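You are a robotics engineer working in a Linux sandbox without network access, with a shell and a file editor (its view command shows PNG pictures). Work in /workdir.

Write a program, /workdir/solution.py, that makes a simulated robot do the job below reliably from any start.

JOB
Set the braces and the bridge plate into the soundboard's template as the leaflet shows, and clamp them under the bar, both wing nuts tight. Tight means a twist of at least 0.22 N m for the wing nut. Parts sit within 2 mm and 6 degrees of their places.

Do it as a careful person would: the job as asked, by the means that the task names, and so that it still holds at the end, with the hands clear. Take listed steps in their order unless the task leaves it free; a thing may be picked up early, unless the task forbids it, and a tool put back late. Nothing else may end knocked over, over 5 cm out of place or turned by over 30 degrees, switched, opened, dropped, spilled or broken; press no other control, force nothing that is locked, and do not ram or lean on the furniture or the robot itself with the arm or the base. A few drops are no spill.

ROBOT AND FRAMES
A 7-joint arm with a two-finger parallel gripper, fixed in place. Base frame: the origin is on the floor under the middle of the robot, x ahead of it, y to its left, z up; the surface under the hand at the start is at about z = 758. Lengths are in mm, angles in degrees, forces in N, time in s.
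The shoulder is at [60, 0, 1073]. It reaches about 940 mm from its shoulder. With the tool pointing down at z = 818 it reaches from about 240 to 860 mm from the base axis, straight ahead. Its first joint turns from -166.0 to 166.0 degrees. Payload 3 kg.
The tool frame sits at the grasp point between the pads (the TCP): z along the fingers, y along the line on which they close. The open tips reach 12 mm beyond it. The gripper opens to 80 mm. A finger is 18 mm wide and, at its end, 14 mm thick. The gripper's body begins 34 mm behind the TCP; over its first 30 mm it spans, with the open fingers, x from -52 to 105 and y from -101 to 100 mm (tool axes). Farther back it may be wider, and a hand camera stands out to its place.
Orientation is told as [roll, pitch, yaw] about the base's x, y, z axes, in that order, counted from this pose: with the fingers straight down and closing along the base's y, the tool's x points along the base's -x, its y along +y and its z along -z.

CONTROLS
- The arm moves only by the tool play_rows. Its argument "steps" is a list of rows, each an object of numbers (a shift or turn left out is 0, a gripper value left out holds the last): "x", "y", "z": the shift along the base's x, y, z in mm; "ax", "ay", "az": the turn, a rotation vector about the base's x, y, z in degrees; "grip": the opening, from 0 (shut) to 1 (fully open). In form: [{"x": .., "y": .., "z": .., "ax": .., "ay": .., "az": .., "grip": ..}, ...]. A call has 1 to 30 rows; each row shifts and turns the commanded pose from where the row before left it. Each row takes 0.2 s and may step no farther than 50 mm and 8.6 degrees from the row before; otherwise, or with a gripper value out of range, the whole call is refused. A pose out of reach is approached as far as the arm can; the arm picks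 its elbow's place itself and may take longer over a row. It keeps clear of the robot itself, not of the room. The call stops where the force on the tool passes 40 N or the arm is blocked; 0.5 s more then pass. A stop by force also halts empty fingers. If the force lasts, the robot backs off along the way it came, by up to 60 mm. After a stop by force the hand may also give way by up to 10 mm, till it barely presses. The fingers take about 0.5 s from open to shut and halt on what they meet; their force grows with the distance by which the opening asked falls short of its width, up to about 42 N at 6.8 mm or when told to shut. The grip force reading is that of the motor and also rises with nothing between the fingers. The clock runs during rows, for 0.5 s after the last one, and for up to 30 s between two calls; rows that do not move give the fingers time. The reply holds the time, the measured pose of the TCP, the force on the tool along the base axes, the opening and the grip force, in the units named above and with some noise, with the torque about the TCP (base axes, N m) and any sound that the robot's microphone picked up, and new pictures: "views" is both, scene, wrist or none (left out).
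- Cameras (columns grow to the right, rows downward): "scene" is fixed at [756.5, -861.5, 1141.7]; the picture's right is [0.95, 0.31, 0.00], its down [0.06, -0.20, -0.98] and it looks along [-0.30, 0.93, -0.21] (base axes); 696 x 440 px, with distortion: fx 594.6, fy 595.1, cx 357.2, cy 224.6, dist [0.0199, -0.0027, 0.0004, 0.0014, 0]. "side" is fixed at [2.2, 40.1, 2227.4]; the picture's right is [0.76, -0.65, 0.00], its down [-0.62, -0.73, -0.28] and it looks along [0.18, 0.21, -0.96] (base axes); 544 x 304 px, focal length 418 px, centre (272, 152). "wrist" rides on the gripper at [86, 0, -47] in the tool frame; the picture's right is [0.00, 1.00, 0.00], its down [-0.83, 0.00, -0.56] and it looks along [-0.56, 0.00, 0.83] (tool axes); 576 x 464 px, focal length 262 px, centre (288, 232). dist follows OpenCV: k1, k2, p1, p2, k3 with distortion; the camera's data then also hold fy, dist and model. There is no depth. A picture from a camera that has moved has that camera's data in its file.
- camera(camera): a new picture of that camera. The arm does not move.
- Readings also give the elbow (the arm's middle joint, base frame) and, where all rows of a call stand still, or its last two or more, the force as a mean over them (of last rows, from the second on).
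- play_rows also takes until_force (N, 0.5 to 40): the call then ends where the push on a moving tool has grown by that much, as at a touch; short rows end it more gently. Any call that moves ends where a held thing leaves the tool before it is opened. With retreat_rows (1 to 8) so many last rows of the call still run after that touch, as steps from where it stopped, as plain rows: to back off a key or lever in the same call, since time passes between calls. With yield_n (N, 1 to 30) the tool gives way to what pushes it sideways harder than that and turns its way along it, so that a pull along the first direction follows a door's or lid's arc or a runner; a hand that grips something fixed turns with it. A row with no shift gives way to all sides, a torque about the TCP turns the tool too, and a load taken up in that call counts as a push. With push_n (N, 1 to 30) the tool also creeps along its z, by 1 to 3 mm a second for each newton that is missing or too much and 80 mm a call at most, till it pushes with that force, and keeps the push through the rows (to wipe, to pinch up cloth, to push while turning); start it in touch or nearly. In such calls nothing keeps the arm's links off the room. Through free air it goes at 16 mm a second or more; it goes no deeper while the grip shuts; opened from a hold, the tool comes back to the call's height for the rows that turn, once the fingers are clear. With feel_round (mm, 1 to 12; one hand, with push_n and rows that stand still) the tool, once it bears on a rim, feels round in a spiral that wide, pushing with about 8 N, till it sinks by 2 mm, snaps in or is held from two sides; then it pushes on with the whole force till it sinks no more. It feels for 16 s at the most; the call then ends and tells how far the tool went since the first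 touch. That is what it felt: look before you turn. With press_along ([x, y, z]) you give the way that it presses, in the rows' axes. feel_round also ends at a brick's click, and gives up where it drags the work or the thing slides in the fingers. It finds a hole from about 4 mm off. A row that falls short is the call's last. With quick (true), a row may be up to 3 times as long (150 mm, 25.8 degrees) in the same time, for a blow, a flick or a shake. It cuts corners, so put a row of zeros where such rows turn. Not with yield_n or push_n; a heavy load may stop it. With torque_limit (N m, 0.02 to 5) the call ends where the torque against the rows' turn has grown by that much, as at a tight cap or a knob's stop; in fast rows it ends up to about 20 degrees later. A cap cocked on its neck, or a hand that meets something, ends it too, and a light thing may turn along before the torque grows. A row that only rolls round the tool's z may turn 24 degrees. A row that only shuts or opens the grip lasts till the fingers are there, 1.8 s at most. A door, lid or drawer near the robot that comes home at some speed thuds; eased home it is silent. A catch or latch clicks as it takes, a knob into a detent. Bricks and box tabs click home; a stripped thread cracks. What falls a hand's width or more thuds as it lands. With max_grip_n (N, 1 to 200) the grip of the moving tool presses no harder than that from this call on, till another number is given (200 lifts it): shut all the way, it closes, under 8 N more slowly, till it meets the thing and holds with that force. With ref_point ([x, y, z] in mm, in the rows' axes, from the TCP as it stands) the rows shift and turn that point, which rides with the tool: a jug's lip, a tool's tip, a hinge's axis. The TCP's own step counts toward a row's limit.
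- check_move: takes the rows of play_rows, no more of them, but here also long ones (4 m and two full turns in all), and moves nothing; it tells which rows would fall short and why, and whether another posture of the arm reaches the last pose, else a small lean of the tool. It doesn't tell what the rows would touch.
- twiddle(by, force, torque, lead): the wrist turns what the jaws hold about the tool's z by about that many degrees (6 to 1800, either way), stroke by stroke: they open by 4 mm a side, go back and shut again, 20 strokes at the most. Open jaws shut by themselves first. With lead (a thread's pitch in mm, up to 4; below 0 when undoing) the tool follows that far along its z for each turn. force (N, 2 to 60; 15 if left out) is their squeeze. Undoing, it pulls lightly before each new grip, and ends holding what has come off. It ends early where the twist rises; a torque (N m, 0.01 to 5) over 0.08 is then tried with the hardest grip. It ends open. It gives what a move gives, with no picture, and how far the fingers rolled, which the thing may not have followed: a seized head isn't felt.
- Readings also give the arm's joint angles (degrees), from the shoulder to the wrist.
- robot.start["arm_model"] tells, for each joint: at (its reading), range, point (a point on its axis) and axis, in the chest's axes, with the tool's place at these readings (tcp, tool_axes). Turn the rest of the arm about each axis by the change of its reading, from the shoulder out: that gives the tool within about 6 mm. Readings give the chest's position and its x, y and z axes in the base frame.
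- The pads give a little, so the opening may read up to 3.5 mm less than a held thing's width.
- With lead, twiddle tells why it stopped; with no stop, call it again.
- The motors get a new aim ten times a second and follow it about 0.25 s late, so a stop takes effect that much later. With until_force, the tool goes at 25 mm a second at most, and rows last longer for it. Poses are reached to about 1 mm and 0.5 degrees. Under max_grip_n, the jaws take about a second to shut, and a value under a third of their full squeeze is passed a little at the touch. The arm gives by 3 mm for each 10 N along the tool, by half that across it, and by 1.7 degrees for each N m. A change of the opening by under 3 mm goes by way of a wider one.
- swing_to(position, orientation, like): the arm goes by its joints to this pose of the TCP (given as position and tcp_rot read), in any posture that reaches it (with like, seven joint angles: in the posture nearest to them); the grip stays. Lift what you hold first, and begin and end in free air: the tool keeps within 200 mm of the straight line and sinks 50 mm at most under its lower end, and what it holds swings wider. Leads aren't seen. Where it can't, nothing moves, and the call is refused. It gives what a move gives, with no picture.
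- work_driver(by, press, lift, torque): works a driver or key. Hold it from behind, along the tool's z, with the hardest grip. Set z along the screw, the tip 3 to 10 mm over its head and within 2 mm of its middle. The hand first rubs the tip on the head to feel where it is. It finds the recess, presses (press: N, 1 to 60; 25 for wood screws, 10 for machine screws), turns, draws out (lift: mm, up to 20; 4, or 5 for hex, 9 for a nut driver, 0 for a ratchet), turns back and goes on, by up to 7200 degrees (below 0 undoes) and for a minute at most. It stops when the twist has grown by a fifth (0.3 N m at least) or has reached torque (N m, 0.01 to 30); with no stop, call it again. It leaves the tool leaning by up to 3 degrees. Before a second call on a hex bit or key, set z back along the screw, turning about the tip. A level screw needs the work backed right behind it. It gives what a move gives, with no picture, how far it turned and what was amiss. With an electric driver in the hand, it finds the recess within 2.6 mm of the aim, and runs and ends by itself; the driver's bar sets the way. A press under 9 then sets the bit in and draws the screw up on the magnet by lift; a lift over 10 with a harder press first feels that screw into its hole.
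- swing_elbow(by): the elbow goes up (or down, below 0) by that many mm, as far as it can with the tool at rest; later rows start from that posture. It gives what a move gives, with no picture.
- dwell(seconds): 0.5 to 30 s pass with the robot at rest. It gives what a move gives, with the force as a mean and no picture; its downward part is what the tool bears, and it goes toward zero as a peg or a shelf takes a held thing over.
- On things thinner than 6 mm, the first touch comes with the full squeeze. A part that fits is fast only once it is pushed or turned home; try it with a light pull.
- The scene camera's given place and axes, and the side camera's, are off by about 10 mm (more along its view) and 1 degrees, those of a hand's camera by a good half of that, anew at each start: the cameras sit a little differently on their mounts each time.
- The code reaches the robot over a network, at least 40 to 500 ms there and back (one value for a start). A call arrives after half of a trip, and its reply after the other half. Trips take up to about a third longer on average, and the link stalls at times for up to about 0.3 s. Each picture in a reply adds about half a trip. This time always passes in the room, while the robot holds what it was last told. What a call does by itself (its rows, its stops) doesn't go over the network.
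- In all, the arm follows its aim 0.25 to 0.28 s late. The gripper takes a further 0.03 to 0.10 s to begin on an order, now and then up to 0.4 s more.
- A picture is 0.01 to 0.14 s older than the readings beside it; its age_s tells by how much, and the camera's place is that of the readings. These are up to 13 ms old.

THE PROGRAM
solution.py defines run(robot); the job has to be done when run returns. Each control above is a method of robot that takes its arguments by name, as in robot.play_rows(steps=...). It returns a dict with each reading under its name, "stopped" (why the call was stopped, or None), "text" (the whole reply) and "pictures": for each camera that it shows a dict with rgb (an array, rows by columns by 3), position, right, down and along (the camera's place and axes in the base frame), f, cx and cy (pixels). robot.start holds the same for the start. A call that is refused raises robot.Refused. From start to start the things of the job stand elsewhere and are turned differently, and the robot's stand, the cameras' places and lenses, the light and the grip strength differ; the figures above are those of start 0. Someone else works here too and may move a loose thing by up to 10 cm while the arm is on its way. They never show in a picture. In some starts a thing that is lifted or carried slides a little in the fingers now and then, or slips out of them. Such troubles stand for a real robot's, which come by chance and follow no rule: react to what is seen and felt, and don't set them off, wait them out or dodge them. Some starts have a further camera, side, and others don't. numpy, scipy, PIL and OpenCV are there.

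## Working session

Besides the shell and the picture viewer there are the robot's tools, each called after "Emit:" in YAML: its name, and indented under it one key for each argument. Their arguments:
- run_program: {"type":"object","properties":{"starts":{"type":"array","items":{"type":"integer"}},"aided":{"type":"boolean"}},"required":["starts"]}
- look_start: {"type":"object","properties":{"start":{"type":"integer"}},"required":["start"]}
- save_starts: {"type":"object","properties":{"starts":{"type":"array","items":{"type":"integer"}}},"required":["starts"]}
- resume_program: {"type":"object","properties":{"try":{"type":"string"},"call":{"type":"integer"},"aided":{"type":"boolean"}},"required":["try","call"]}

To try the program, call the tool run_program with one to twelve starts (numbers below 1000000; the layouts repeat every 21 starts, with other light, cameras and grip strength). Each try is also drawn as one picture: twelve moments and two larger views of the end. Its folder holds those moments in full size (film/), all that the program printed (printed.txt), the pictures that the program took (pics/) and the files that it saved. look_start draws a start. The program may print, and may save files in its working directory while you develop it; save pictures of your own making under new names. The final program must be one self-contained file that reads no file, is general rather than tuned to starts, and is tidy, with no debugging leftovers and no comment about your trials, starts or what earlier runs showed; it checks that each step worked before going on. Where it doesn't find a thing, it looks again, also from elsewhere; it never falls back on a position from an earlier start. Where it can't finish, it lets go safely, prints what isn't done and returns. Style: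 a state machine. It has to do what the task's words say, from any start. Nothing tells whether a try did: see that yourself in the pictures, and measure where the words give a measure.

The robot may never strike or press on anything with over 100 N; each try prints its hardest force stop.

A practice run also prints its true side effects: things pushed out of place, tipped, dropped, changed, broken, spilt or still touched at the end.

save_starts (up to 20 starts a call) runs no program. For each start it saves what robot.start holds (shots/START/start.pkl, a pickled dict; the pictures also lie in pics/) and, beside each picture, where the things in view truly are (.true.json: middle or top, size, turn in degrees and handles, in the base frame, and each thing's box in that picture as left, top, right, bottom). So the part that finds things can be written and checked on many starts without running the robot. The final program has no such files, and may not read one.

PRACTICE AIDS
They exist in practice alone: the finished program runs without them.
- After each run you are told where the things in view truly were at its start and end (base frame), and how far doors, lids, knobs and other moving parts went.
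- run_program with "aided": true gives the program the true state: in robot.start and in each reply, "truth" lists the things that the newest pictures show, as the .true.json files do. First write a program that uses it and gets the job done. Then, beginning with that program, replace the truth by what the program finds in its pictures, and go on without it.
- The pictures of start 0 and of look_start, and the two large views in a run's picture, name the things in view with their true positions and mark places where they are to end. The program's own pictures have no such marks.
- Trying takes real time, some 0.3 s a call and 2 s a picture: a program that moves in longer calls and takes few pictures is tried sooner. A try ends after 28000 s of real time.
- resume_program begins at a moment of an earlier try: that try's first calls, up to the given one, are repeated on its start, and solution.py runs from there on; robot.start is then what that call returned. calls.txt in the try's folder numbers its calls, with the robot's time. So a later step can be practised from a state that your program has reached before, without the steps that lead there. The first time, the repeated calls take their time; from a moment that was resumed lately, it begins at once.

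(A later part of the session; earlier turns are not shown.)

Emit:
run_program:
  starts: [0,1,2,3,4,5,6,7,8,9,10]
  aided: true

```text
start 0: the program ran to its end; ended at 48 s after 24 calls; force stops 0; side effects: none; picture: runs/008_start0/film.png
truly, at the start (base frame, mm): red-marked cross brace middle [50.0, 692.0, 748.0], turned 46.0 degrees; blue-marked cross brace middle [96.0, 667.0, 748.0], turned 44.0 degrees; wide shoulder brace middle [-124.0, 664.0, 748.0], turned 97.0 degrees; long tone bar middle [70.0, 820.0, 748.0], turned 24.0 degrees; short tone bar middle [456.0, 236.0, 748.0], turned 22.0 degrees; finger brace middle [688.0, 307.0, 746.0], turned -51.0 degrees; finger brace middle [491.0, 25.0, 746.0], turned 92.0 degrees; finger brace middle [309.0, 169.0, 746.0], turned -50.0 degrees; finger brace middle [472.0, 167.0, 746.0], turned 54.0 degrees; flat neck graft middle [647.0, 97.0, 744.0], turned -51.0 degrees; bridge plate middle [565.0, 300.0, 756.0], turned 66.0 degrees; clamp bar middle [80.0, 389.0, 749.0], turned -49.0 degrees; wing nut middle [434.0, 92.0, 750.0], turned 133.0 degrees; wing nut middle [668.0, 483.0, 750.0], turned 128.0 degrees
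truly, at the end (base frame, mm): red-marked cross brace middle [50.0, 692.0, 748.0], turned 46.0 degrees; blue-marked cross brace middle [96.0, 667.0, 748.0], turned 44.0 degrees; wide shoulder brace middle [-124.0, 664.0, 748.0], turned 97.0 degrees; long tone bar middle [70.0, 820.0, 748.0], turned 24.0 degrees; short tone bar middle [456.0, 236.0, 748.0], turned 22.0 degrees; finger brace middle [688.0, 307.0, 746.0], turned -51.0 degrees; finger brace middle [491.0, 25.0, 746.0], turned 92.0 degrees; finger brace middle [309.0, 169.0, 746.0], turned -50.0 degrees; finger brace middle [472.0, 167.0, 746.0], turned 54.0 degrees; flat neck graft middle [647.0, 97.0, 744.0], turned -51.0 degrees; bridge plate middle [565.0, 300.0, 756.0], turned 66.0 degrees; clamp bar middle [80.0, 389.0, 749.0], turned -49.0 degrees; wing nut middle [434.0, 92.0, 750.0], turned 133.0 degrees; wing nut middle [668.0, 483.0, 750.0], turned 128.0 degrees; leaflet middle [466.0, 706.0, 873.0], turned -37.0 degrees
first True
5.033011198043823 [-2.86 -1.27 -4.58  0.33 -0.11  0.02] [285.79 455.56 740.15] -45.0

start 1: the program ran to its end; ended at 40 s after 24 calls; force stops 0; side effects: none; picture: runs/008_start1/film.png
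truly, at the start (base frame, mm): red-marked cross brace middle [273.0, 600.0, 748.0], turned 52.0 degrees; blue-marked cross brace middle [130.0, 540.0, 748.0], turned -133.0 degrees; wide shoulder brace middle [121.0, 602.0, 748.0], turned -129.0 degrees; long tone bar middle [163.0, 776.0, 748.0], turned 137.0 degrees; short tone bar middle [552.0, 115.0, 748.0], turned 53.0 degrees; finger brace middle [519.0, 136.0, 746.0], turned 66.0 degrees; finger brace middle [606.0, -13.0, 746.0], turned 64.0 degrees; finger brace middle [670.0, 135.0, 746.0], turned 0.0 degrees; finger brace middle [659.0, 17.0, 746.0], turned 94.0 degrees; flat neck graft middle [584.0, 62.0, 744.0], turned -106.0 degrees; bridge plate middle [795.0, 252.0, 756.0], turned 8.0 degrees; clamp bar middle [262.0, 284.0, 749.0], turned 140.0 degrees; wing nut middle [771.0, 76.0, 750.0], turned 143.0 degrees; wing nut middle [645.0, -42.0, 750.0], turned -83.0 degrees
truly, at the end (base frame, mm): red-marked cross brace middle [273.0, 600.0, 748.0], turned 52.0 degrees; blue-marked cross brace middle [130.0, 540.0, 748.0], turned -133.0 degrees; wide shoulder brace middle [121.0, 602.0, 748.0], turned -129.0 degrees; long tone bar middle [163.0, 776.0, 748.0], turned 137.0 degrees; short tone bar middle [552.0, 115.0, 748.0], turned 53.0 degrees; finger brace middle [519.0, 136.0, 746.0], turned 66.0 degrees; finger brace middle [606.0, -13.0, 746.0], turned 64.0 degrees; finger brace middle [670.0, 135.0, 746.0], turned 0.0 degrees; finger brace middle [659.0, 17.0, 746.0], turned 94.0 degrees; flat neck graft middle [584.0, 62.0, 744.0], turned -106.0 degrees; bridge plate middle [795.0, 252.0, 756.0], turned 8.0 degrees; clamp bar middle [262.0, 284.0, 749.0], turned 140.0 degrees; wing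 nut middle [771.0, 76.0, 750.0], turned 143.0 degrees; wing nut middle [645.0, -42.0, 750.0], turned -83.0 degrees; leaflet middle [578.0, 650.0, 873.0], turned -41.0 degrees
first True
0.47467541694641113 [-3.05 -1.8  13.41 -0.32 -0.04  0.11] [427.03 385.38 739.65] -45.08

start 2: the program ran to its end; ended at 41 s after 24 calls; force stops 0; side effects: none; picture: runs/008_start2/film.png
truly, at the start (base frame, mm): red-marked cross brace middle [641.0, 417.0, 748.0], turned 179.0 degrees; blue-marked cross brace middle [678.0, 443.0, 748.0], turned 0.0 degrees; wide shoulder brace middle [552.0, 532.0, 748.0], turned -179.0 degrees; long tone bar middle [516.0, 632.0, 748.0], turned 38.0 degrees; short tone bar middle [499.0, -169.0, 748.0], turned -79.0 degrees; finger brace middle [591.0, -113.0, 746.0], turned 98.0 degrees; finger brace middle [558.0, -298.0, 746.0], turned -74.0 degrees; finger brace middle [437.0, -214.0, 746.0], turned 167.0 degrees; finger brace middle [821.0, -32.0, 746.0], turned 143.0 degrees; flat neck graft middle [486.0, -334.0, 744.0], turned -48.0 degrees; bridge plate middle [808.0, -135.0, 756.0], turned -8.0 degrees; clamp bar middle [434.0, 166.0, 749.0], turned -85.0 degrees; wing nut middle [561.0, -241.0, 750.0], turned 110.0 degrees; wing nut middle [617.0, -330.0, 750.0], turned 140.0 degrees
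truly, at the end (base frame, mm): red-marked cross brace middle [641.0, 417.0, 748.0], turned 179.0 degrees; blue-marked cross brace middle [678.0, 443.0, 748.0], turned 0.0 degrees; wide shoulder brace middle [552.0, 532.0, 748.0], turned -179.0 degrees; long tone bar middle [516.0, 632.0, 748.0], turned 38.0 degrees; short tone bar middle [499.0, -169.0, 748.0], turned -79.0 degrees; finger brace middle [591.0, -113.0, 746.0], turned 98.0 degrees; finger brace middle [558.0, -298.0, 746.0], turned -74.0 degrees; finger brace middle [437.0, -214.0, 746.0], turned 167.0 degrees; finger brace middle [821.0, -32.0, 746.0], turned 143.0 degrees; flat neck graft middle [486.0, -334.0, 744.0], turned -48.0 degrees; bridge plate middle [808.0, -135.0, 756.0], turned -8.0 degrees; clamp bar middle [434.0, 166.0, 749.0], turned -85.0 degrees; wing nut middle [561.0, -241.0, 750.0], turned 110.0 degrees; wing nut middle [617.0, -330.0, 750.0], turned 140.0 degrees; leaflet middle [924.0, 247.0, 873.0], turned -86.0 degrees
first True
0.4288008213043213 [-3.51  0.74  3.46 -0.22  0.17 -0.02] [625.15 169.52 739.69] -89.83

start 3: the program ran to its end; ended at 47 s after 28 calls; force stops 0; side effects: none; picture: runs/008_start3/film.png
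truly, at the start (base frame, mm): red-marked cross brace middle [192.0, 593.0, 748.0], turned 43.0 degrees; blue-marked cross brace middle [185.0, 660.0, 748.0], turned 51.0 degrees; wide shoulder brace middle [166.0, 721.0, 748.0], turned 33.0 degrees; long tone bar middle [138.0, 816.0, 748.0], turned 45.0 degrees; short tone bar middle [556.0, 190.0, 748.0], turned 47.0 degrees; finger brace middle [468.0, 105.0, 746.0], turned 104.0 degrees; finger brace middle [576.0, 32.0, 746.0], turned -154.0 degrees; finger brace middle [607.0, 121.0, 746.0], turned -155.0 degrees; finger brace middle [751.0, 102.0, 746.0], turned 154.0 degrees; flat neck graft middle [531.0, 217.0, 744.0], turned -127.0 degrees; bridge plate middle [691.0, 193.0, 756.0], turned 41.0 degrees; clamp bar middle [286.0, 314.0, 749.0], turned -43.0 degrees; wing nut middle [732.0, 410.0, 750.0], turned 38.0 degrees; wing nut middle [819.0, 241.0, 750.0], turned -17.0 degrees
truly, at the end (base frame, mm): red-marked cross brace middle [192.0, 593.0, 748.0], turned 43.0 degrees; blue-marked cross brace middle [185.0, 660.0, 748.0], turned 51.0 degrees; wide shoulder brace middle [166.0, 721.0, 748.0], turned 33.0 degrees; long tone bar middle [138.0, 816.0, 748.0], turned 45.0 degrees; short tone bar middle [556.0, 190.0, 748.0], turned 47.0 degrees; finger brace middle [468.0, 105.0, 746.0], turned 104.0 degrees; finger brace middle [576.0, 32.0, 746.0], turned -154.0 degrees; finger brace middle [607.0, 121.0, 746.0], turned -155.0 degrees; finger brace middle [751.0, 102.0, 746.0], turned 154.0 degrees; flat neck graft middle [531.0, 217.0, 744.0], turned -127.0 degrees; bridge plate middle [691.0, 193.0, 756.0], turned 41.0 degrees; clamp bar middle [286.0, 314.0, 749.0], turned -43.0 degrees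; wing nut middle [732.0, 410.0, 750.0], turned 38.0 degrees; wing nut middle [819.0, 241.0, 750.0], turned -17.0 degrees
first False
0 False
35 True
1.9547955989837646 [-5.27  2.35 -0.61 -0.07 -0.07  0.38] [427.56 456.88 739.31] -45.01

start 4: the program ran to its end; ended at 46 s after 24 calls; force stops 0; side effects: none; picture: runs/008_start4/film.png
truly, at the start (base frame, mm): red-marked cross brace middle [187.0, 668.0, 748.0], turned 44.0 degrees; blue-marked cross brace middle [162.0, 698.0, 748.0], turned 41.0 degrees; wide shoulder brace middle [115.0, 797.0, 748.0], turned 72.0 degrees; long tone bar middle [15.0, 644.0, 748.0], turned -129.0 degrees; short tone bar middle [701.0, 92.0, 748.0], turned -48.0 degrees; finger brace middle [727.0, 352.0, 746.0], turned 174.0 degrees; finger brace middle [681.0, 531.0, 746.0], turned -144.0 degrees; finger brace middle [504.0, 146.0, 746.0], turned -13.0 degrees; finger brace middle [493.0, 198.0, 746.0], turned 41.0 degrees; flat neck graft middle [594.0, 100.0, 744.0], turned -37.0 degrees; bridge plate middle [629.0, 272.0, 756.0], turned 59.0 degrees; clamp bar middle [245.0, 369.0, 749.0], turned -43.0 degrees; wing nut middle [756.0, 418.0, 750.0], turned -138.0 degrees; wing nut middle [409.0, 169.0, 750.0], turned 18.0 degrees
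truly, at the end (base frame, mm): red-marked cross brace middle [187.0, 668.0, 748.0], turned 44.0 degrees; blue-marked cross brace middle [162.0, 698.0, 748.0], turned 41.0 degrees; wide shoulder brace middle [115.0, 797.0, 748.0], turned 72.0 degrees; long tone bar middle [15.0, 644.0, 748.0], turned -129.0 degrees; short tone bar middle [701.0, 92.0, 748.0], turned -48.0 degrees; finger brace middle [727.0, 352.0, 746.0], turned 174.0 degrees; finger brace middle [681.0, 531.0, 746.0], turned -144.0 degrees; finger brace middle [504.0, 146.0, 746.0], turned -13.0 degrees; finger brace middle [493.0, 198.0, 746.0], turned 41.0 degrees; flat neck graft middle [594.0, 100.0, 744.0], turned -37.0 degrees; bridge plate middle [629.0, 272.0, 756.0], turned 59.0 degrees; clamp bar middle [245.0, 369.0, 749.0], turned -43.0 degrees; wing nut middle [756.0, 418.0, 750.0], turned -138.0 degrees; wing nut middle [409.0, 169.0, 750.0], turned 18.0 degrees; leaflet middle [520.0, 768.0, 873.0], turned -32.0 degrees
first True
3.819612741470337 [ 8.66  1.82  4.97 -0.28 -0.35 -0.5 ] [392.67 490.69 739.27] -44.95

start 5: the program ran to its end; ended at 48 s after 24 calls; force stops 0; side effects: none; picture: runs/008_start5/film.png
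truly, at the start (base frame, mm): red-marked cross brace middle [702.0, 397.0, 748.0], turned -7.0 degrees; blue-marked cross brace middle [515.0, 440.0, 748.0], turned 0.0 degrees; wide shoulder brace middle [394.0, 480.0, 748.0], turned -5.0 degrees; long tone bar middle [390.0, 534.0, 748.0], turned 13.0 degrees; short tone bar middle [668.0, -264.0, 748.0], turned 140.0 degrees; finger brace middle [540.0, -362.0, 746.0], turned -109.0 degrees; finger brace middle [473.0, -375.0, 746.0], turned 95.0 degrees; finger brace middle [426.0, -382.0, 746.0], turned -61.0 degrees; finger brace middle [550.0, -216.0, 746.0], turned -95.0 degrees; flat neck graft middle [398.0, -276.0, 744.0], turned -43.0 degrees; bridge plate middle [481.0, -253.0, 756.0], turned 3.0 degrees; clamp bar middle [348.0, 0.0, 749.0], turned 85.0 degrees; wing nut middle [572.0, -158.0, 750.0], turned 81.0 degrees; wing nut middle [308.0, -283.0, 750.0], turned 118.0 degrees; bridge plate rest middle [481.0, -253.0, 747.0], turned -87.0 degrees
truly, at the end (base frame, mm): red-marked cross brace middle [702.0, 397.0, 748.0], turned -7.0 degrees; blue-marked cross brace middle [515.0, 440.0, 748.0], turned 0.0 degrees; wide shoulder brace middle [394.0, 480.0, 748.0], turned -5.0 degrees; long tone bar middle [390.0, 534.0, 748.0], turned 13.0 degrees; short tone bar middle [668.0, -264.0, 748.0], turned 140.0 degrees; finger brace middle [540.0, -362.0, 746.0], turned -109.0 degrees; finger brace middle [473.0, -375.0, 746.0], turned 95.0 degrees; finger brace middle [426.0, -382.0, 746.0], turned -61.0 degrees; finger brace middle [550.0, -216.0, 746.0], turned -95.0 degrees; flat neck graft middle [398.0, -276.0, 744.0], turned -43.0 degrees; bridge plate middle [481.0, -253.0, 756.0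], turned 3.0 degrees; clamp bar middle [348.0, 0.0, 749.0], turned 85.0 degrees; wing nut middle [572.0, -158.0, 750.0], turned 81.0 degrees; wing nut middle [308.0, -283.0, 750.0], turned 118.0 degrees
first True
2.626516103744507 [-1.25e+01 -2.56e+00  7.01e+00 -2.90e-01  4.20e-01 -1.00e-02] [526.06 120.35 740.04] -89.98

start 6: the program ran to its end; ended at 40 s after 24 calls; force stops 0; side effects: none; picture: runs/008_start6/film.png
truly, at the start (base frame, mm): red-marked cross brace middle [670.0, -154.0, 748.0], turned -43.0 degrees; blue-marked cross brace middle [682.0, -102.0, 748.0], turned 137.0 degrees; wide shoulder brace middle [734.0, -107.0, 748.0], turned -47.0 degrees; long tone bar middle [717.0, 30.0, 748.0], turned -178.0 degrees; short tone bar middle [126.0, -457.0, 748.0], turned -90.0 degrees; finger brace middle [254.0, -277.0, 746.0], turned -74.0 degrees; finger brace middle [160.0, -372.0, 746.0], turned 91.0 degrees; finger brace middle [138.0, -559.0, 746.0], turned -153.0 degrees; finger brace middle [1.0, -626.0, 746.0], turned -90.0 degrees; flat neck graft middle [181.0, -627.0, 744.0], turned -160.0 degrees; bridge plate middle [297.0, -708.0, 756.0], turned -19.0 degrees; clamp bar middle [430.0, -106.0, 749.0], turned 40.0 degrees; wing nut middle [285.0, -572.0, 750.0], turned 61.0 degrees; wing nut middle [233.0, -670.0, 750.0], turned -171.0 degrees; bridge plate rest middle [297.0, -708.0, 747.0], turned -109.0 degrees; leaflet middle [698.0, -495.0, 873.0], turned -134.0 degrees
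truly, at the end (base frame, mm): red-marked cross brace middle [670.0, -154.0, 748.0], turned -43.0 degrees; blue-marked cross brace middle [682.0, -102.0, 748.0], turned 137.0 degrees; wide shoulder brace middle [734.0, -107.0, 748.0], turned -47.0 degrees; long tone bar middle [717.0, 30.0, 748.0], turned -178.0 degrees; short tone bar middle [126.0, -457.0, 748.0], turned -90.0 degrees; finger brace middle [254.0, -277.0, 746.0], turned -74.0 degrees; finger brace middle [160.0, -372.0, 746.0], turned 91.0 degrees; finger brace middle [138.0, -559.0, 746.0], turned -153.0 degrees; finger brace middle [1.0, -626.0, 746.0], turned -90.0 degrees; flat neck graft middle [181.0, -627.0, 744.0], turned -160.0 degrees; bridge plate middle [297.0, -708.0, 756.0], turned -19.0 degrees; clamp bar middle [430.0, -106.0, 749.0], turned 40.0 degrees; wing nut middle [285.0, -572.0, 750.0], turned 61.0 degrees; wing nut middle [233.0, -670.0, 750.0], turned -171.0 degrees; leaflet middle [698.0, -495.0, 873.0], turned -134.0 degrees
first True
2.211442470550537 [ -3.47 -10.63   8.42   0.46   0.33   0.07] [ 455.32 -356.26  739.43] -134.93

start 7: the program ran to its end; ended at 41 s after 24 calls; force stops 0; side effects: none; picture: runs/008_start7/film.png
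truly, at the start (base frame, mm): red-marked cross brace middle [293.0, 635.0, 748.0], turned -121.0 degrees; blue-marked cross brace middle [276.0, 766.0, 748.0], turned 64.0 degrees; wide shoulder brace middle [89.0, 657.0, 748.0], turned -51.0 degrees; long tone bar middle [189.0, 836.0, 748.0], turned 23.0 degrees; short tone bar middle [435.0, 207.0, 748.0], turned 138.0 degrees; finger brace middle [780.0, 38.0, 746.0], turned 125.0 degrees; finger brace middle [648.0, 17.0, 746.0], turned -135.0 degrees; finger brace middle [715.0, 206.0, 746.0], turned 7.0 degrees; finger brace middle [621.0, 92.0, 746.0], turned 74.0 degrees; flat neck graft middle [739.0, 135.0, 744.0], turned 42.0 degrees; bridge plate middle [775.0, 283.0, 756.0], turned 52.0 degrees; clamp bar middle [382.0, 325.0, 749.0], turned -45.0 degrees; wing nut middle [823.0, 309.0, 750.0], turned -35.0 degrees; wing nut middle [672.0, 275.0, 750.0], turned 68.0 degrees
truly, at the end (base frame, mm): red-marked cross brace middle [293.0, 635.0, 748.0], turned -121.0 degrees; blue-marked cross brace middle [276.0, 766.0, 748.0], turned 64.0 degrees; wide shoulder brace middle [89.0, 657.0, 748.0], turned -51.0 degrees; long tone bar middle [189.0, 836.0, 748.0], turned 23.0 degrees; short tone bar middle [435.0, 207.0, 748.0], turned 138.0 degrees; finger brace middle [780.0, 38.0, 746.0], turned 125.0 degrees; finger brace middle [648.0, 17.0, 746.0], turned -135.0 degrees; finger brace middle [715.0, 206.0, 746.0], turned 7.0 degrees; finger brace middle [621.0, 92.0, 746.0], turned 74.0 degrees; flat neck graft middle [739.0, 135.0, 744.0], turned 42.0 degrees; bridge plate middle [775.0, 283.0, 756.0], turned 52.0 degrees; clamp bar middle [382.0, 325.0, 749.0], turned -45.0 degrees; wing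 nut middle [823.0, 309.0, 750.0], turned -35.0 degrees; wing nut middle [672.0, 275.0, 750.0], turned 68.0 degrees
first True
1.3092169761657715 [-2.63  1.94 -7.14 -0.42 -0.73  0.29] [499.2  455.31 739.51] -45.24

start 8: the program ran to its end; ended at 43 s after 24 calls; force stops 0; side effects: none; picture: runs/008_start8/film.png
truly, at the start (base frame, mm): red-marked cross brace middle [172.0, 613.0, 748.0], turned -140.0 degrees; blue-marked cross brace middle [135.0, 646.0, 748.0], turned 39.0 degrees; wide shoulder brace middle [158.0, 801.0, 748.0], turned -164.0 degrees; long tone bar middle [20.0, 741.0, 748.0], turned 102.0 degrees; short tone bar middle [564.0, 168.0, 748.0], turned 135.0 degrees; finger brace middle [698.0, 172.0, 746.0], turned -79.0 degrees; finger brace middle [714.0, 383.0, 746.0], turned -115.0 degrees; finger brace middle [656.0, 92.0, 746.0], turned -23.0 degrees; finger brace middle [524.0, 103.0, 746.0], turned -152.0 degrees; flat neck graft middle [581.0, 42.0, 744.0], turned 20.0 degrees; bridge plate middle [609.0, 260.0, 756.0], turned 34.0 degrees; clamp bar middle [233.0, 322.0, 749.0], turned -44.0 degrees; wing nut middle [786.0, 240.0, 750.0], turned 26.0 degrees; wing nut middle [418.0, 139.0, 750.0], turned 124.0 degrees; leaflet middle [574.0, 655.0, 873.0], turned -55.0 degrees; bridge plate rest middle [609.0, 260.0, 747.0], turned -56.0 degrees
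truly, at the end (base frame, mm): red-marked cross brace middle [172.0, 613.0, 748.0], turned -140.0 degrees; blue-marked cross brace middle [135.0, 646.0, 748.0], turned 39.0 degrees; wide shoulder brace middle [158.0, 801.0, 748.0], turned -164.0 degrees; long tone bar middle [20.0, 741.0, 748.0], turned 102.0 degrees; short tone bar middle [564.0, 168.0, 748.0], turned 135.0 degrees; finger brace middle [698.0, 172.0, 746.0], turned -79.0 degrees; finger brace middle [714.0, 383.0, 746.0], turned -115.0 degrees; finger brace middle [656.0, 92.0, 746.0], turned -23.0 degrees; finger brace middle [524.0, 103.0, 746.0], turned -152.0 degrees; flat neck graft middle [581.0, 42.0, 744.0], turned 20.0 degrees; bridge plate middle [609.0, 260.0, 756.0], turned 34.0 degrees; clamp bar middle [233.0, 322.0, 749.0], turned -44.0 degrees; wing nut middle [786.0, 240.0, 750.0], turned 26.0 degrees; wing nut middle [418.0, 139.0, 750.0], turned 124.0 degrees
first True
2.0885839462280273 [-3.86  0.45 -1.47  0.25 -0.04 -0.12] [357.02 456.52 739.82] -45.05

start 9: the program ran to its end; ended at 44 s after 24 calls; force stops 0; side effects: none; picture: runs/008_start9/film.png
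truly, at the start (base frame, mm): red-marked cross brace middle [183.0, 468.0, 748.0], turned -130.0 degrees; blue-marked cross brace middle [145.0, 488.0, 748.0], turned 47.0 degrees; wide shoulder brace middle [167.0, 582.0, 748.0], turned 46.0 degrees; long tone bar middle [36.0, 514.0, 748.0], turned 38.0 degrees; short tone bar middle [621.0, 82.0, 748.0], turned 54.0 degrees; finger brace middle [525.0, 62.0, 746.0], turned -178.0 degrees; finger brace middle [708.0, 324.0, 746.0], turned 6.0 degrees; finger brace middle [625.0, 175.0, 746.0], turned 26.0 degrees; finger brace middle [579.0, -84.0, 746.0], turned 137.0 degrees; flat neck graft middle [732.0, 14.0, 744.0], turned -131.0 degrees; bridge plate middle [752.0, 161.0, 756.0], turned 55.0 degrees; clamp bar middle [325.0, 158.0, 749.0], turned -42.0 degrees; wing nut middle [784.0, -49.0, 750.0], turned 158.0 degrees; wing nut middle [621.0, -132.0, 750.0], turned -61.0 degrees
truly, at the end (base frame, mm): red-marked cross brace middle [183.0, 468.0, 748.0], turned -130.0 degrees; blue-marked cross brace middle [145.0, 488.0, 748.0], turned 47.0 degrees; wide shoulder brace middle [167.0, 582.0, 748.0], turned 46.0 degrees; long tone bar middle [36.0, 514.0, 748.0], turned 38.0 degrees; short tone bar middle [621.0, 82.0, 748.0], turned 54.0 degrees; finger brace middle [525.0, 62.0, 746.0], turned -178.0 degrees; finger brace middle [708.0, 324.0, 746.0], turned 6.0 degrees; finger brace middle [625.0, 175.0, 746.0], turned 26.0 degrees; finger brace middle [579.0, -84.0, 746.0], turned 137.0 degrees; flat neck graft middle [732.0, 14.0, 744.0], turned -131.0 degrees; bridge plate middle [752.0, 161.0, 756.0], turned 55.0 degrees; clamp bar middle [325.0, 158.0, 749.0], turned -42.0 degrees; wing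 nut middle [784.0, -49.0, 750.0], turned 158.0 degrees; wing nut middle [621.0, -132.0, 750.0], turned -61.0 degrees; leaflet middle [610.0, 586.0, 873.0], turned -43.0 degrees
first True
0.39567136764526367 [ 1.5   0.01 -8.37 -0.61  0.7   0.19] [427.61 314.06 739.46] -44.83

start 10: the program ran to its end; ended at 51 s after 24 calls; force stops 0; side effects: none; picture: runs/008_start10/film.png
truly, at the start (base frame, mm): red-marked cross brace middle [219.0, 539.0, 748.0], turned 42.0 degrees; blue-marked cross brace middle [115.0, 646.0, 748.0], turned 42.0 degrees; wide shoulder brace middle [217.0, 650.0, 748.0], turned 68.0 degrees; long tone bar middle [63.0, 720.0, 748.0], turned 176.0 degrees; short tone bar middle [853.0, 304.0, 748.0], turned 159.0 degrees; finger brace middle [530.0, 113.0, 746.0], turned -26.0 degrees; finger brace middle [818.0, 250.0, 746.0], turned 124.0 degrees; finger brace middle [631.0, 69.0, 746.0], turned 46.0 degrees; finger brace middle [683.0, 134.0, 746.0], turned 2.0 degrees; flat neck graft middle [729.0, -34.0, 744.0], turned 158.0 degrees; bridge plate middle [692.0, 208.0, 756.0], turned 52.0 degrees; clamp bar middle [319.0, 235.0, 749.0], turned -44.0 degrees; wing nut middle [570.0, 63.0, 750.0], turned -43.0 degrees; wing nut middle [619.0, 167.0, 750.0], turned 41.0 degrees
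truly, at the end (base frame, mm): red-marked cross brace middle [219.0, 539.0, 748.0], turned 42.0 degrees; blue-marked cross brace middle [115.0, 646.0, 748.0], turned 42.0 degrees; wide shoulder brace middle [217.0, 650.0, 748.0], turned 68.0 degrees; long tone bar middle [63.0, 720.0, 748.0], turned 176.0 degrees; short tone bar middle [853.0, 304.0, 748.0], turned 159.0 degrees; finger brace middle [530.0, 113.0, 746.0], turned -26.0 degrees; finger brace middle [818.0, 250.0, 746.0], turned 124.0 degrees; finger brace middle [631.0, 69.0, 746.0], turned 46.0 degrees; finger brace middle [683.0, 134.0, 746.0], turned 2.0 degrees; flat neck graft middle [729.0, -34.0, 744.0], turned 158.0 degrees; bridge plate middle [692.0, 208.0, 756.0], turned 52.0 degrees; clamp bar middle [319.0, 235.0, 749.0], turned -44.0 degrees; wing nut middle [570.0, 63.0, 750.0], turned -43.0 degrees; wing nut middle [619.0, 167.0, 750.0], turned 41.0 degrees; leaflet middle [626.0, 572.0, 873.0], turned -44.0 degrees
first True
1.9644286632537842 [ 3.35 -3.73 -6.19 -0.22  0.12 -0.11] [428.17 385.92 739.7 ] -44.98
```

```bash
cd /workdir; ls; ls dev dev/src runs
```

```text
dev
pics
runs
shots
solution.py
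start0
dev:
a.py
ba8.pkl
base.py
build.py
fitgeo.py
geo.py
init.pkl
lay.py
m_scene_0.png
m_scene_1.png
m_scene_2.png
m_side_0.png
m_side_1.png
m_side_2.png
m_wrist_0.png
m_wrist_1.png
m_wrist_2.png
mont.py
sol.py
src
t.png
t2.png
tail_survey.py
tile.py

dev/src:
10_model.py
20_view.py
50_arm.py

runs:
003_start1
004_start8
005_start8
006_start8
007_start8
008_start0
008_start1
008_start10
008_start2
008_start3
008_start4
008_start5
008_start6
008_start7
008_start8
008_start9
```

```bash
cd /workdir; cat dev/src/10_model.py; cat dev/build.py
```

```text
"""Dry fit of a soundboard: set the bridge plate and the braces, then clamp them under the bar.

Lengths are in mm and angles in degrees. Poses are 4 x 4 matrices. Once the hand camera is
calibrated they are given in the board frame: its origin lies on the bench under the middle of
the work board, x points to the neck end, y to the side of the red dot, and z up.
"""
from dataclasses import dataclass
from functools import cached_property
from itertools import product

import cv2
import numpy as np
from numpy.linalg import inv, norm
from scipy.ndimage import gaussian_filter1d, map_coordinates
from scipy.optimize import least_squares
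from scipy.spatial.transform import Rotation


class Trouble(Exception):
    """A step did not work."""


# ---------------------------------------------------------------------------- geometry

def pose(x=0.0, y=0.0, z=0.0, yaw=0.0, pitch=0.0, roll=0.0):
    matrix = np.eye(4)
    matrix[:3, :3] = Rotation.from_euler('xyz', [roll, pitch, yaw], degrees=True).as_matrix()
    matrix[:3, 3] = x, y, z
    return matrix


def motion(step):
    """The pose of a shift and a rotation vector, given as six numbers."""
    matrix = np.eye(4)
    matrix[:3, :3] = Rotation.from_rotvec(step[3:], degrees=True).as_matrix()
    matrix[:3, 3] = step[:3]
    return matrix


def step_between(start, end):
    """The shift and the rotation vector from one pose to another, in their common frame."""
    turn = Rotation.from_matrix(end[:3, :3] @ start[:3, :3].T).as_rotvec(degrees=True)
    return np.r_[end[:3, 3] - start[:3, 3], turn]


def stepped(start, step):
    """The inverse of step_between."""
    end = motion(step)
    end[:3, :3] = end[:3, :3] @ start[:3, :3]
    end[:3, 3] += start[:3, 3]
    return end


def raised(start, height):
    return pose(z=height) @ start


def apply(matrix, points):
    return np.asarray(points, float) @ matrix[:3, :3].T + matrix[:3, 3]


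def bearing(vector):
    return float(np.degrees(np.arctan2(vector[1], vector[0])))


def wrap(angle):
    return (angle + 180) % 360 - 180


def rectangle(length, width):
    return np.array([[-1, -1], [1, -1], [1, 1], [-1, 1]]) * [length / 2, width / 2]


def circle(radius, corners):
    angles = np.arange(corners) * 2 * np.pi / corners
    return radius * np.c_[np.cos(angles), np.sin(angles)]


def at_height(points, z):
    return np.c_[points, np.broadcast_to(z, len(points))]


def lattice(xs, ys, zs, spacing):
    """Points that fill a box."""
    axes = [np.linspace(low, high, int(np.ceil((high - low) / spacing)) + 1)
            for low, high in (xs, ys, zs)]
    return np.stack(np.meshgrid(*axes), -1).reshape(-1, 3)


class Prism:
    """A convex polygon drawn out along a vector."""

    def __init__(self, polygon, extent):
        polygon = np.asarray(polygon, float)
        n = len(polygon)
        self.corners = np.r_[polygon, polygon + extent]
        faces = [range(n), range(n, 2 * n)]
        faces += [(i, (i + 1) % n, n + (i + 1) % n, n + i) for i in range(n)]
        self.faces = [self.corners[list(face)] for face in faces]
        normals = []
        for face in self.faces:
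            normal = np.cross(face[1] - face[0], face[2] - face[1])
            outward = np.sign(normal @ (face.mean(0) - self.corners.mean(0)))
            normals.append(normal * outward / norm(normal))
        self.normals = np.array(normals)
        # Each edge: its two corners and its two faces.
        self.edges = [edge for i in range(n) for edge in (
            (i, (i + 1) % n, 0, 2 + i), (n + i, n + (i + 1) % n, 1, 2 + i),
            (i, n + i, 2 + i, 2 + (i - 1) % n))]


def slab(outline, bottom, top):
    return Prism(at_height(outline, bottom), (0, 0, top - bottom))


def upright(profile, width):
    """A prism whose profile stands in the x-z plane."""
    return Prism([(x, -width / 2, z) for x, z in profile], (0, width, 0))


# ---------------------------------------------------------------------------- the kit

@dataclass(frozen=True, eq=False)
class Kind:
    """A kind of part. Its frame: x along its length, the origin in the middle of its underside."""
    name: str
    length: float
    width: float
    height: float
    solids: tuple
    colour: str = 'spruce'
    mark: str = None

    def top(self, x):
        """Its height at x along its length."""
        if self.colour != 'spruce':
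            return self.height
        half = self.length / 2
        return float(np.interp(abs(x), [half - taper(self.length), half], [self.height, BRACE_END]))


def taper(length):
    return min(38.0, 0.3 * length)


def brace(name, length, width, height, mark=None):
    end, flat = length / 2, length / 2 - taper(length)
    profile = [(-end, 0), (end, 0), (end, BRACE_END), (flat, height), (-flat, height),
               (-end, BRACE_END)]
    return Kind(name, length, width, height, (upright(profile, width),), mark=mark)


def plate_outline(margin=0.0):
    long, short = 60 + margin * 2.41, 36 + margin * 0.41
    return np.array([(-long, -12 - margin), (long, -12 - margin),
                     (short, 12 + margin), (-short, 12 + margin)])


def wing(side):
    return upright([(side * x, z) for x, z in
                    [(7, 1), (11, 3), (19.5, 13), (19, 19.5), (14.5, 20), (7, 10)]], 3)


BRACE_END = 7.0
MARK_SPAN = (58.0, 74.0)
NOTCH_X = 30.0
RED = brace('red-marked cross brace', 230, 8, 16, 'red')
BLUE = brace('blue-marked cross brace', 230, 8, 16, 'blue')
SHOULDER = brace('wide shoulder brace', 160, 12, 16)
LONG_BAR = brace('long tone bar', 150, 8, 16)
SHORT_BAR = brace('short tone bar', 118, 8, 16)
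GRAFT = brace('flat neck graft', 96, 18, 9)
FINGER = brace('finger brace', 40, 7, 13)
PLATE = Kind('bridge plate', 120, 24, 5, (slab(plate_outline(), 0, 5),), 'red')
CLAMP = Kind('clamp bar', 434, 28, 18, (slab(rectangle(434, 28), 0, 18),), 'brown')
NUT = Kind('wing nut', 39, 16, 20, (slab(circle(8, 12), 0, 10), wing(1), wing(-1)), 'steel')
REST = Kind('bridge plate rest', 100, 36, 14,
            (slab(rectangle(100, 36), 0, 4),
             *(slab(rectangle(5, 28) + (x, 0), 4, 14) for x in (-26, 26))), 'brown')

BOARD = slab(rectangle(450, 284), 0, 18)
SLOT_FLOOR, TEMPLATE_TOP, BLOCK_TOP, STUD_TOP = 21.0, 24.4, 37.0, 68.0
SLOT_PLAY = 0.5
STUD_X = (-202.0, 202.0)
THREAD_PITCH = 1.25
DOTS = {'red': np.array([60, 59.5, TEMPLATE_TOP]), 'blue': np.array([60, -59.5, TEMPLATE_TOP])}
CROSSING = np.array([18.05, 0.0])

# The leaflet's order. Within its last step for braces the low graft goes first, since a finger
# does not fit between the two.
SLOTS = [
    (PLATE, pose(-48, 0, SLOT_FLOOR, -90)),
    (RED, pose(-3.16, -21.21, SLOT_FLOOR, 45)),
    (BLUE, pose(-3.16, 21.21, SLOT_FLOOR, -45)),
    (LONG_BAR, pose(-98, 6, SLOT_FLOOR, -75)),
    (SHORT_BAR, pose(-130, -14, SLOT_FLOOR, -72)),
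    (FINGER, pose(-30.7, 92.7, SLOT_FLOOR, 45)),
    (FINGER, pose(-2.44, 64.43, SLOT_FLOOR, 45)),
    (FINGER, pose(-30.7, -92.7, SLOT_FLOOR, -45)),
    (FINGER, pose(-2.44, -64.43, SLOT_FLOOR, -45)),
    (GRAFT, pose(153.1, 0, SLOT_FLOOR, 90)),
    (SHOULDER, pose(126.1, 0, SLOT_FLOOR, 90)),
]
CLAMP_SEAT = pose(z=BLOCK_TOP)


@dataclass(eq=False)
class Thing:
    """A part as it was last seen."""
    kind: Kind
    pose: np.ndarray


# ---------------------------------------------------------------------------- the hand

DOWN = np.diag([-1.0, 1.0, -1.0, 1.0])
NOMINAL_MOUNT = np.array([[0, -0.8267, -0.5626, 85.7], [1, 0, 0, 0],
                          [0, -0.5626, 0.8267, -47.3], [0, 0, 0, 1]])
FULL_GAP = 80.0
TIP = 12.2
PAD_HALF_WIDTH = 9.0
FINGER_THICKNESS = 14.0


def hand_pose(x, y, z, heading, pitch=0.0, roll=0.0):
    """The tool pointing down, its camera looking toward the heading."""
    return pose(x, y, z, heading, pitch, roll) @ DOWN


def heading_and_lean(tool):
    """Splits a tool pose into a turn about the vertical and a lean (a rotation vector)."""
    axis = np.cross([0, 0, -1.0], tool[:3, 2])
    lean = axis / max(norm(axis), 1e-9) * np.degrees(np.arccos(np.clip(-tool[2, 2], -1, 1)))
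    level = Rotation.from_rotvec(-lean, degrees=True).apply(-tool[:3, 0])
    return bearing(level), lean


def finger_blocks(gap):
    """Convex pieces that enclose the two fingers, as corner points in the tool frame."""
    levels = [(TIP, 0, FINGER_THICKNESS, 9), (-7, 0, FINGER_THICKNESS + 1, 9),
              (-26, 4, 28, 11), (-45, 0, 28, 12)]
    return [np.array([(sx * half, side * (gap / 2 + y), z) for z, inner, outer, half in pair
                      for y in (inner, outer) for sx in (-1, 1)])
            for side in (-1, 1) for pair in zip(levels, levels[1:])]


import glob,sys
src=''.join(open(f).read() for f in sorted(glob.glob('/workdir/dev/src/*.py')))
open('/workdir/dev/sol.py','w').write(src)
for t in sys.argv[1:]: src+='\n'+open(f'/workdir/dev/tail_{t}.py').read()
open('/workdir/solution.py','w').write(src)
```

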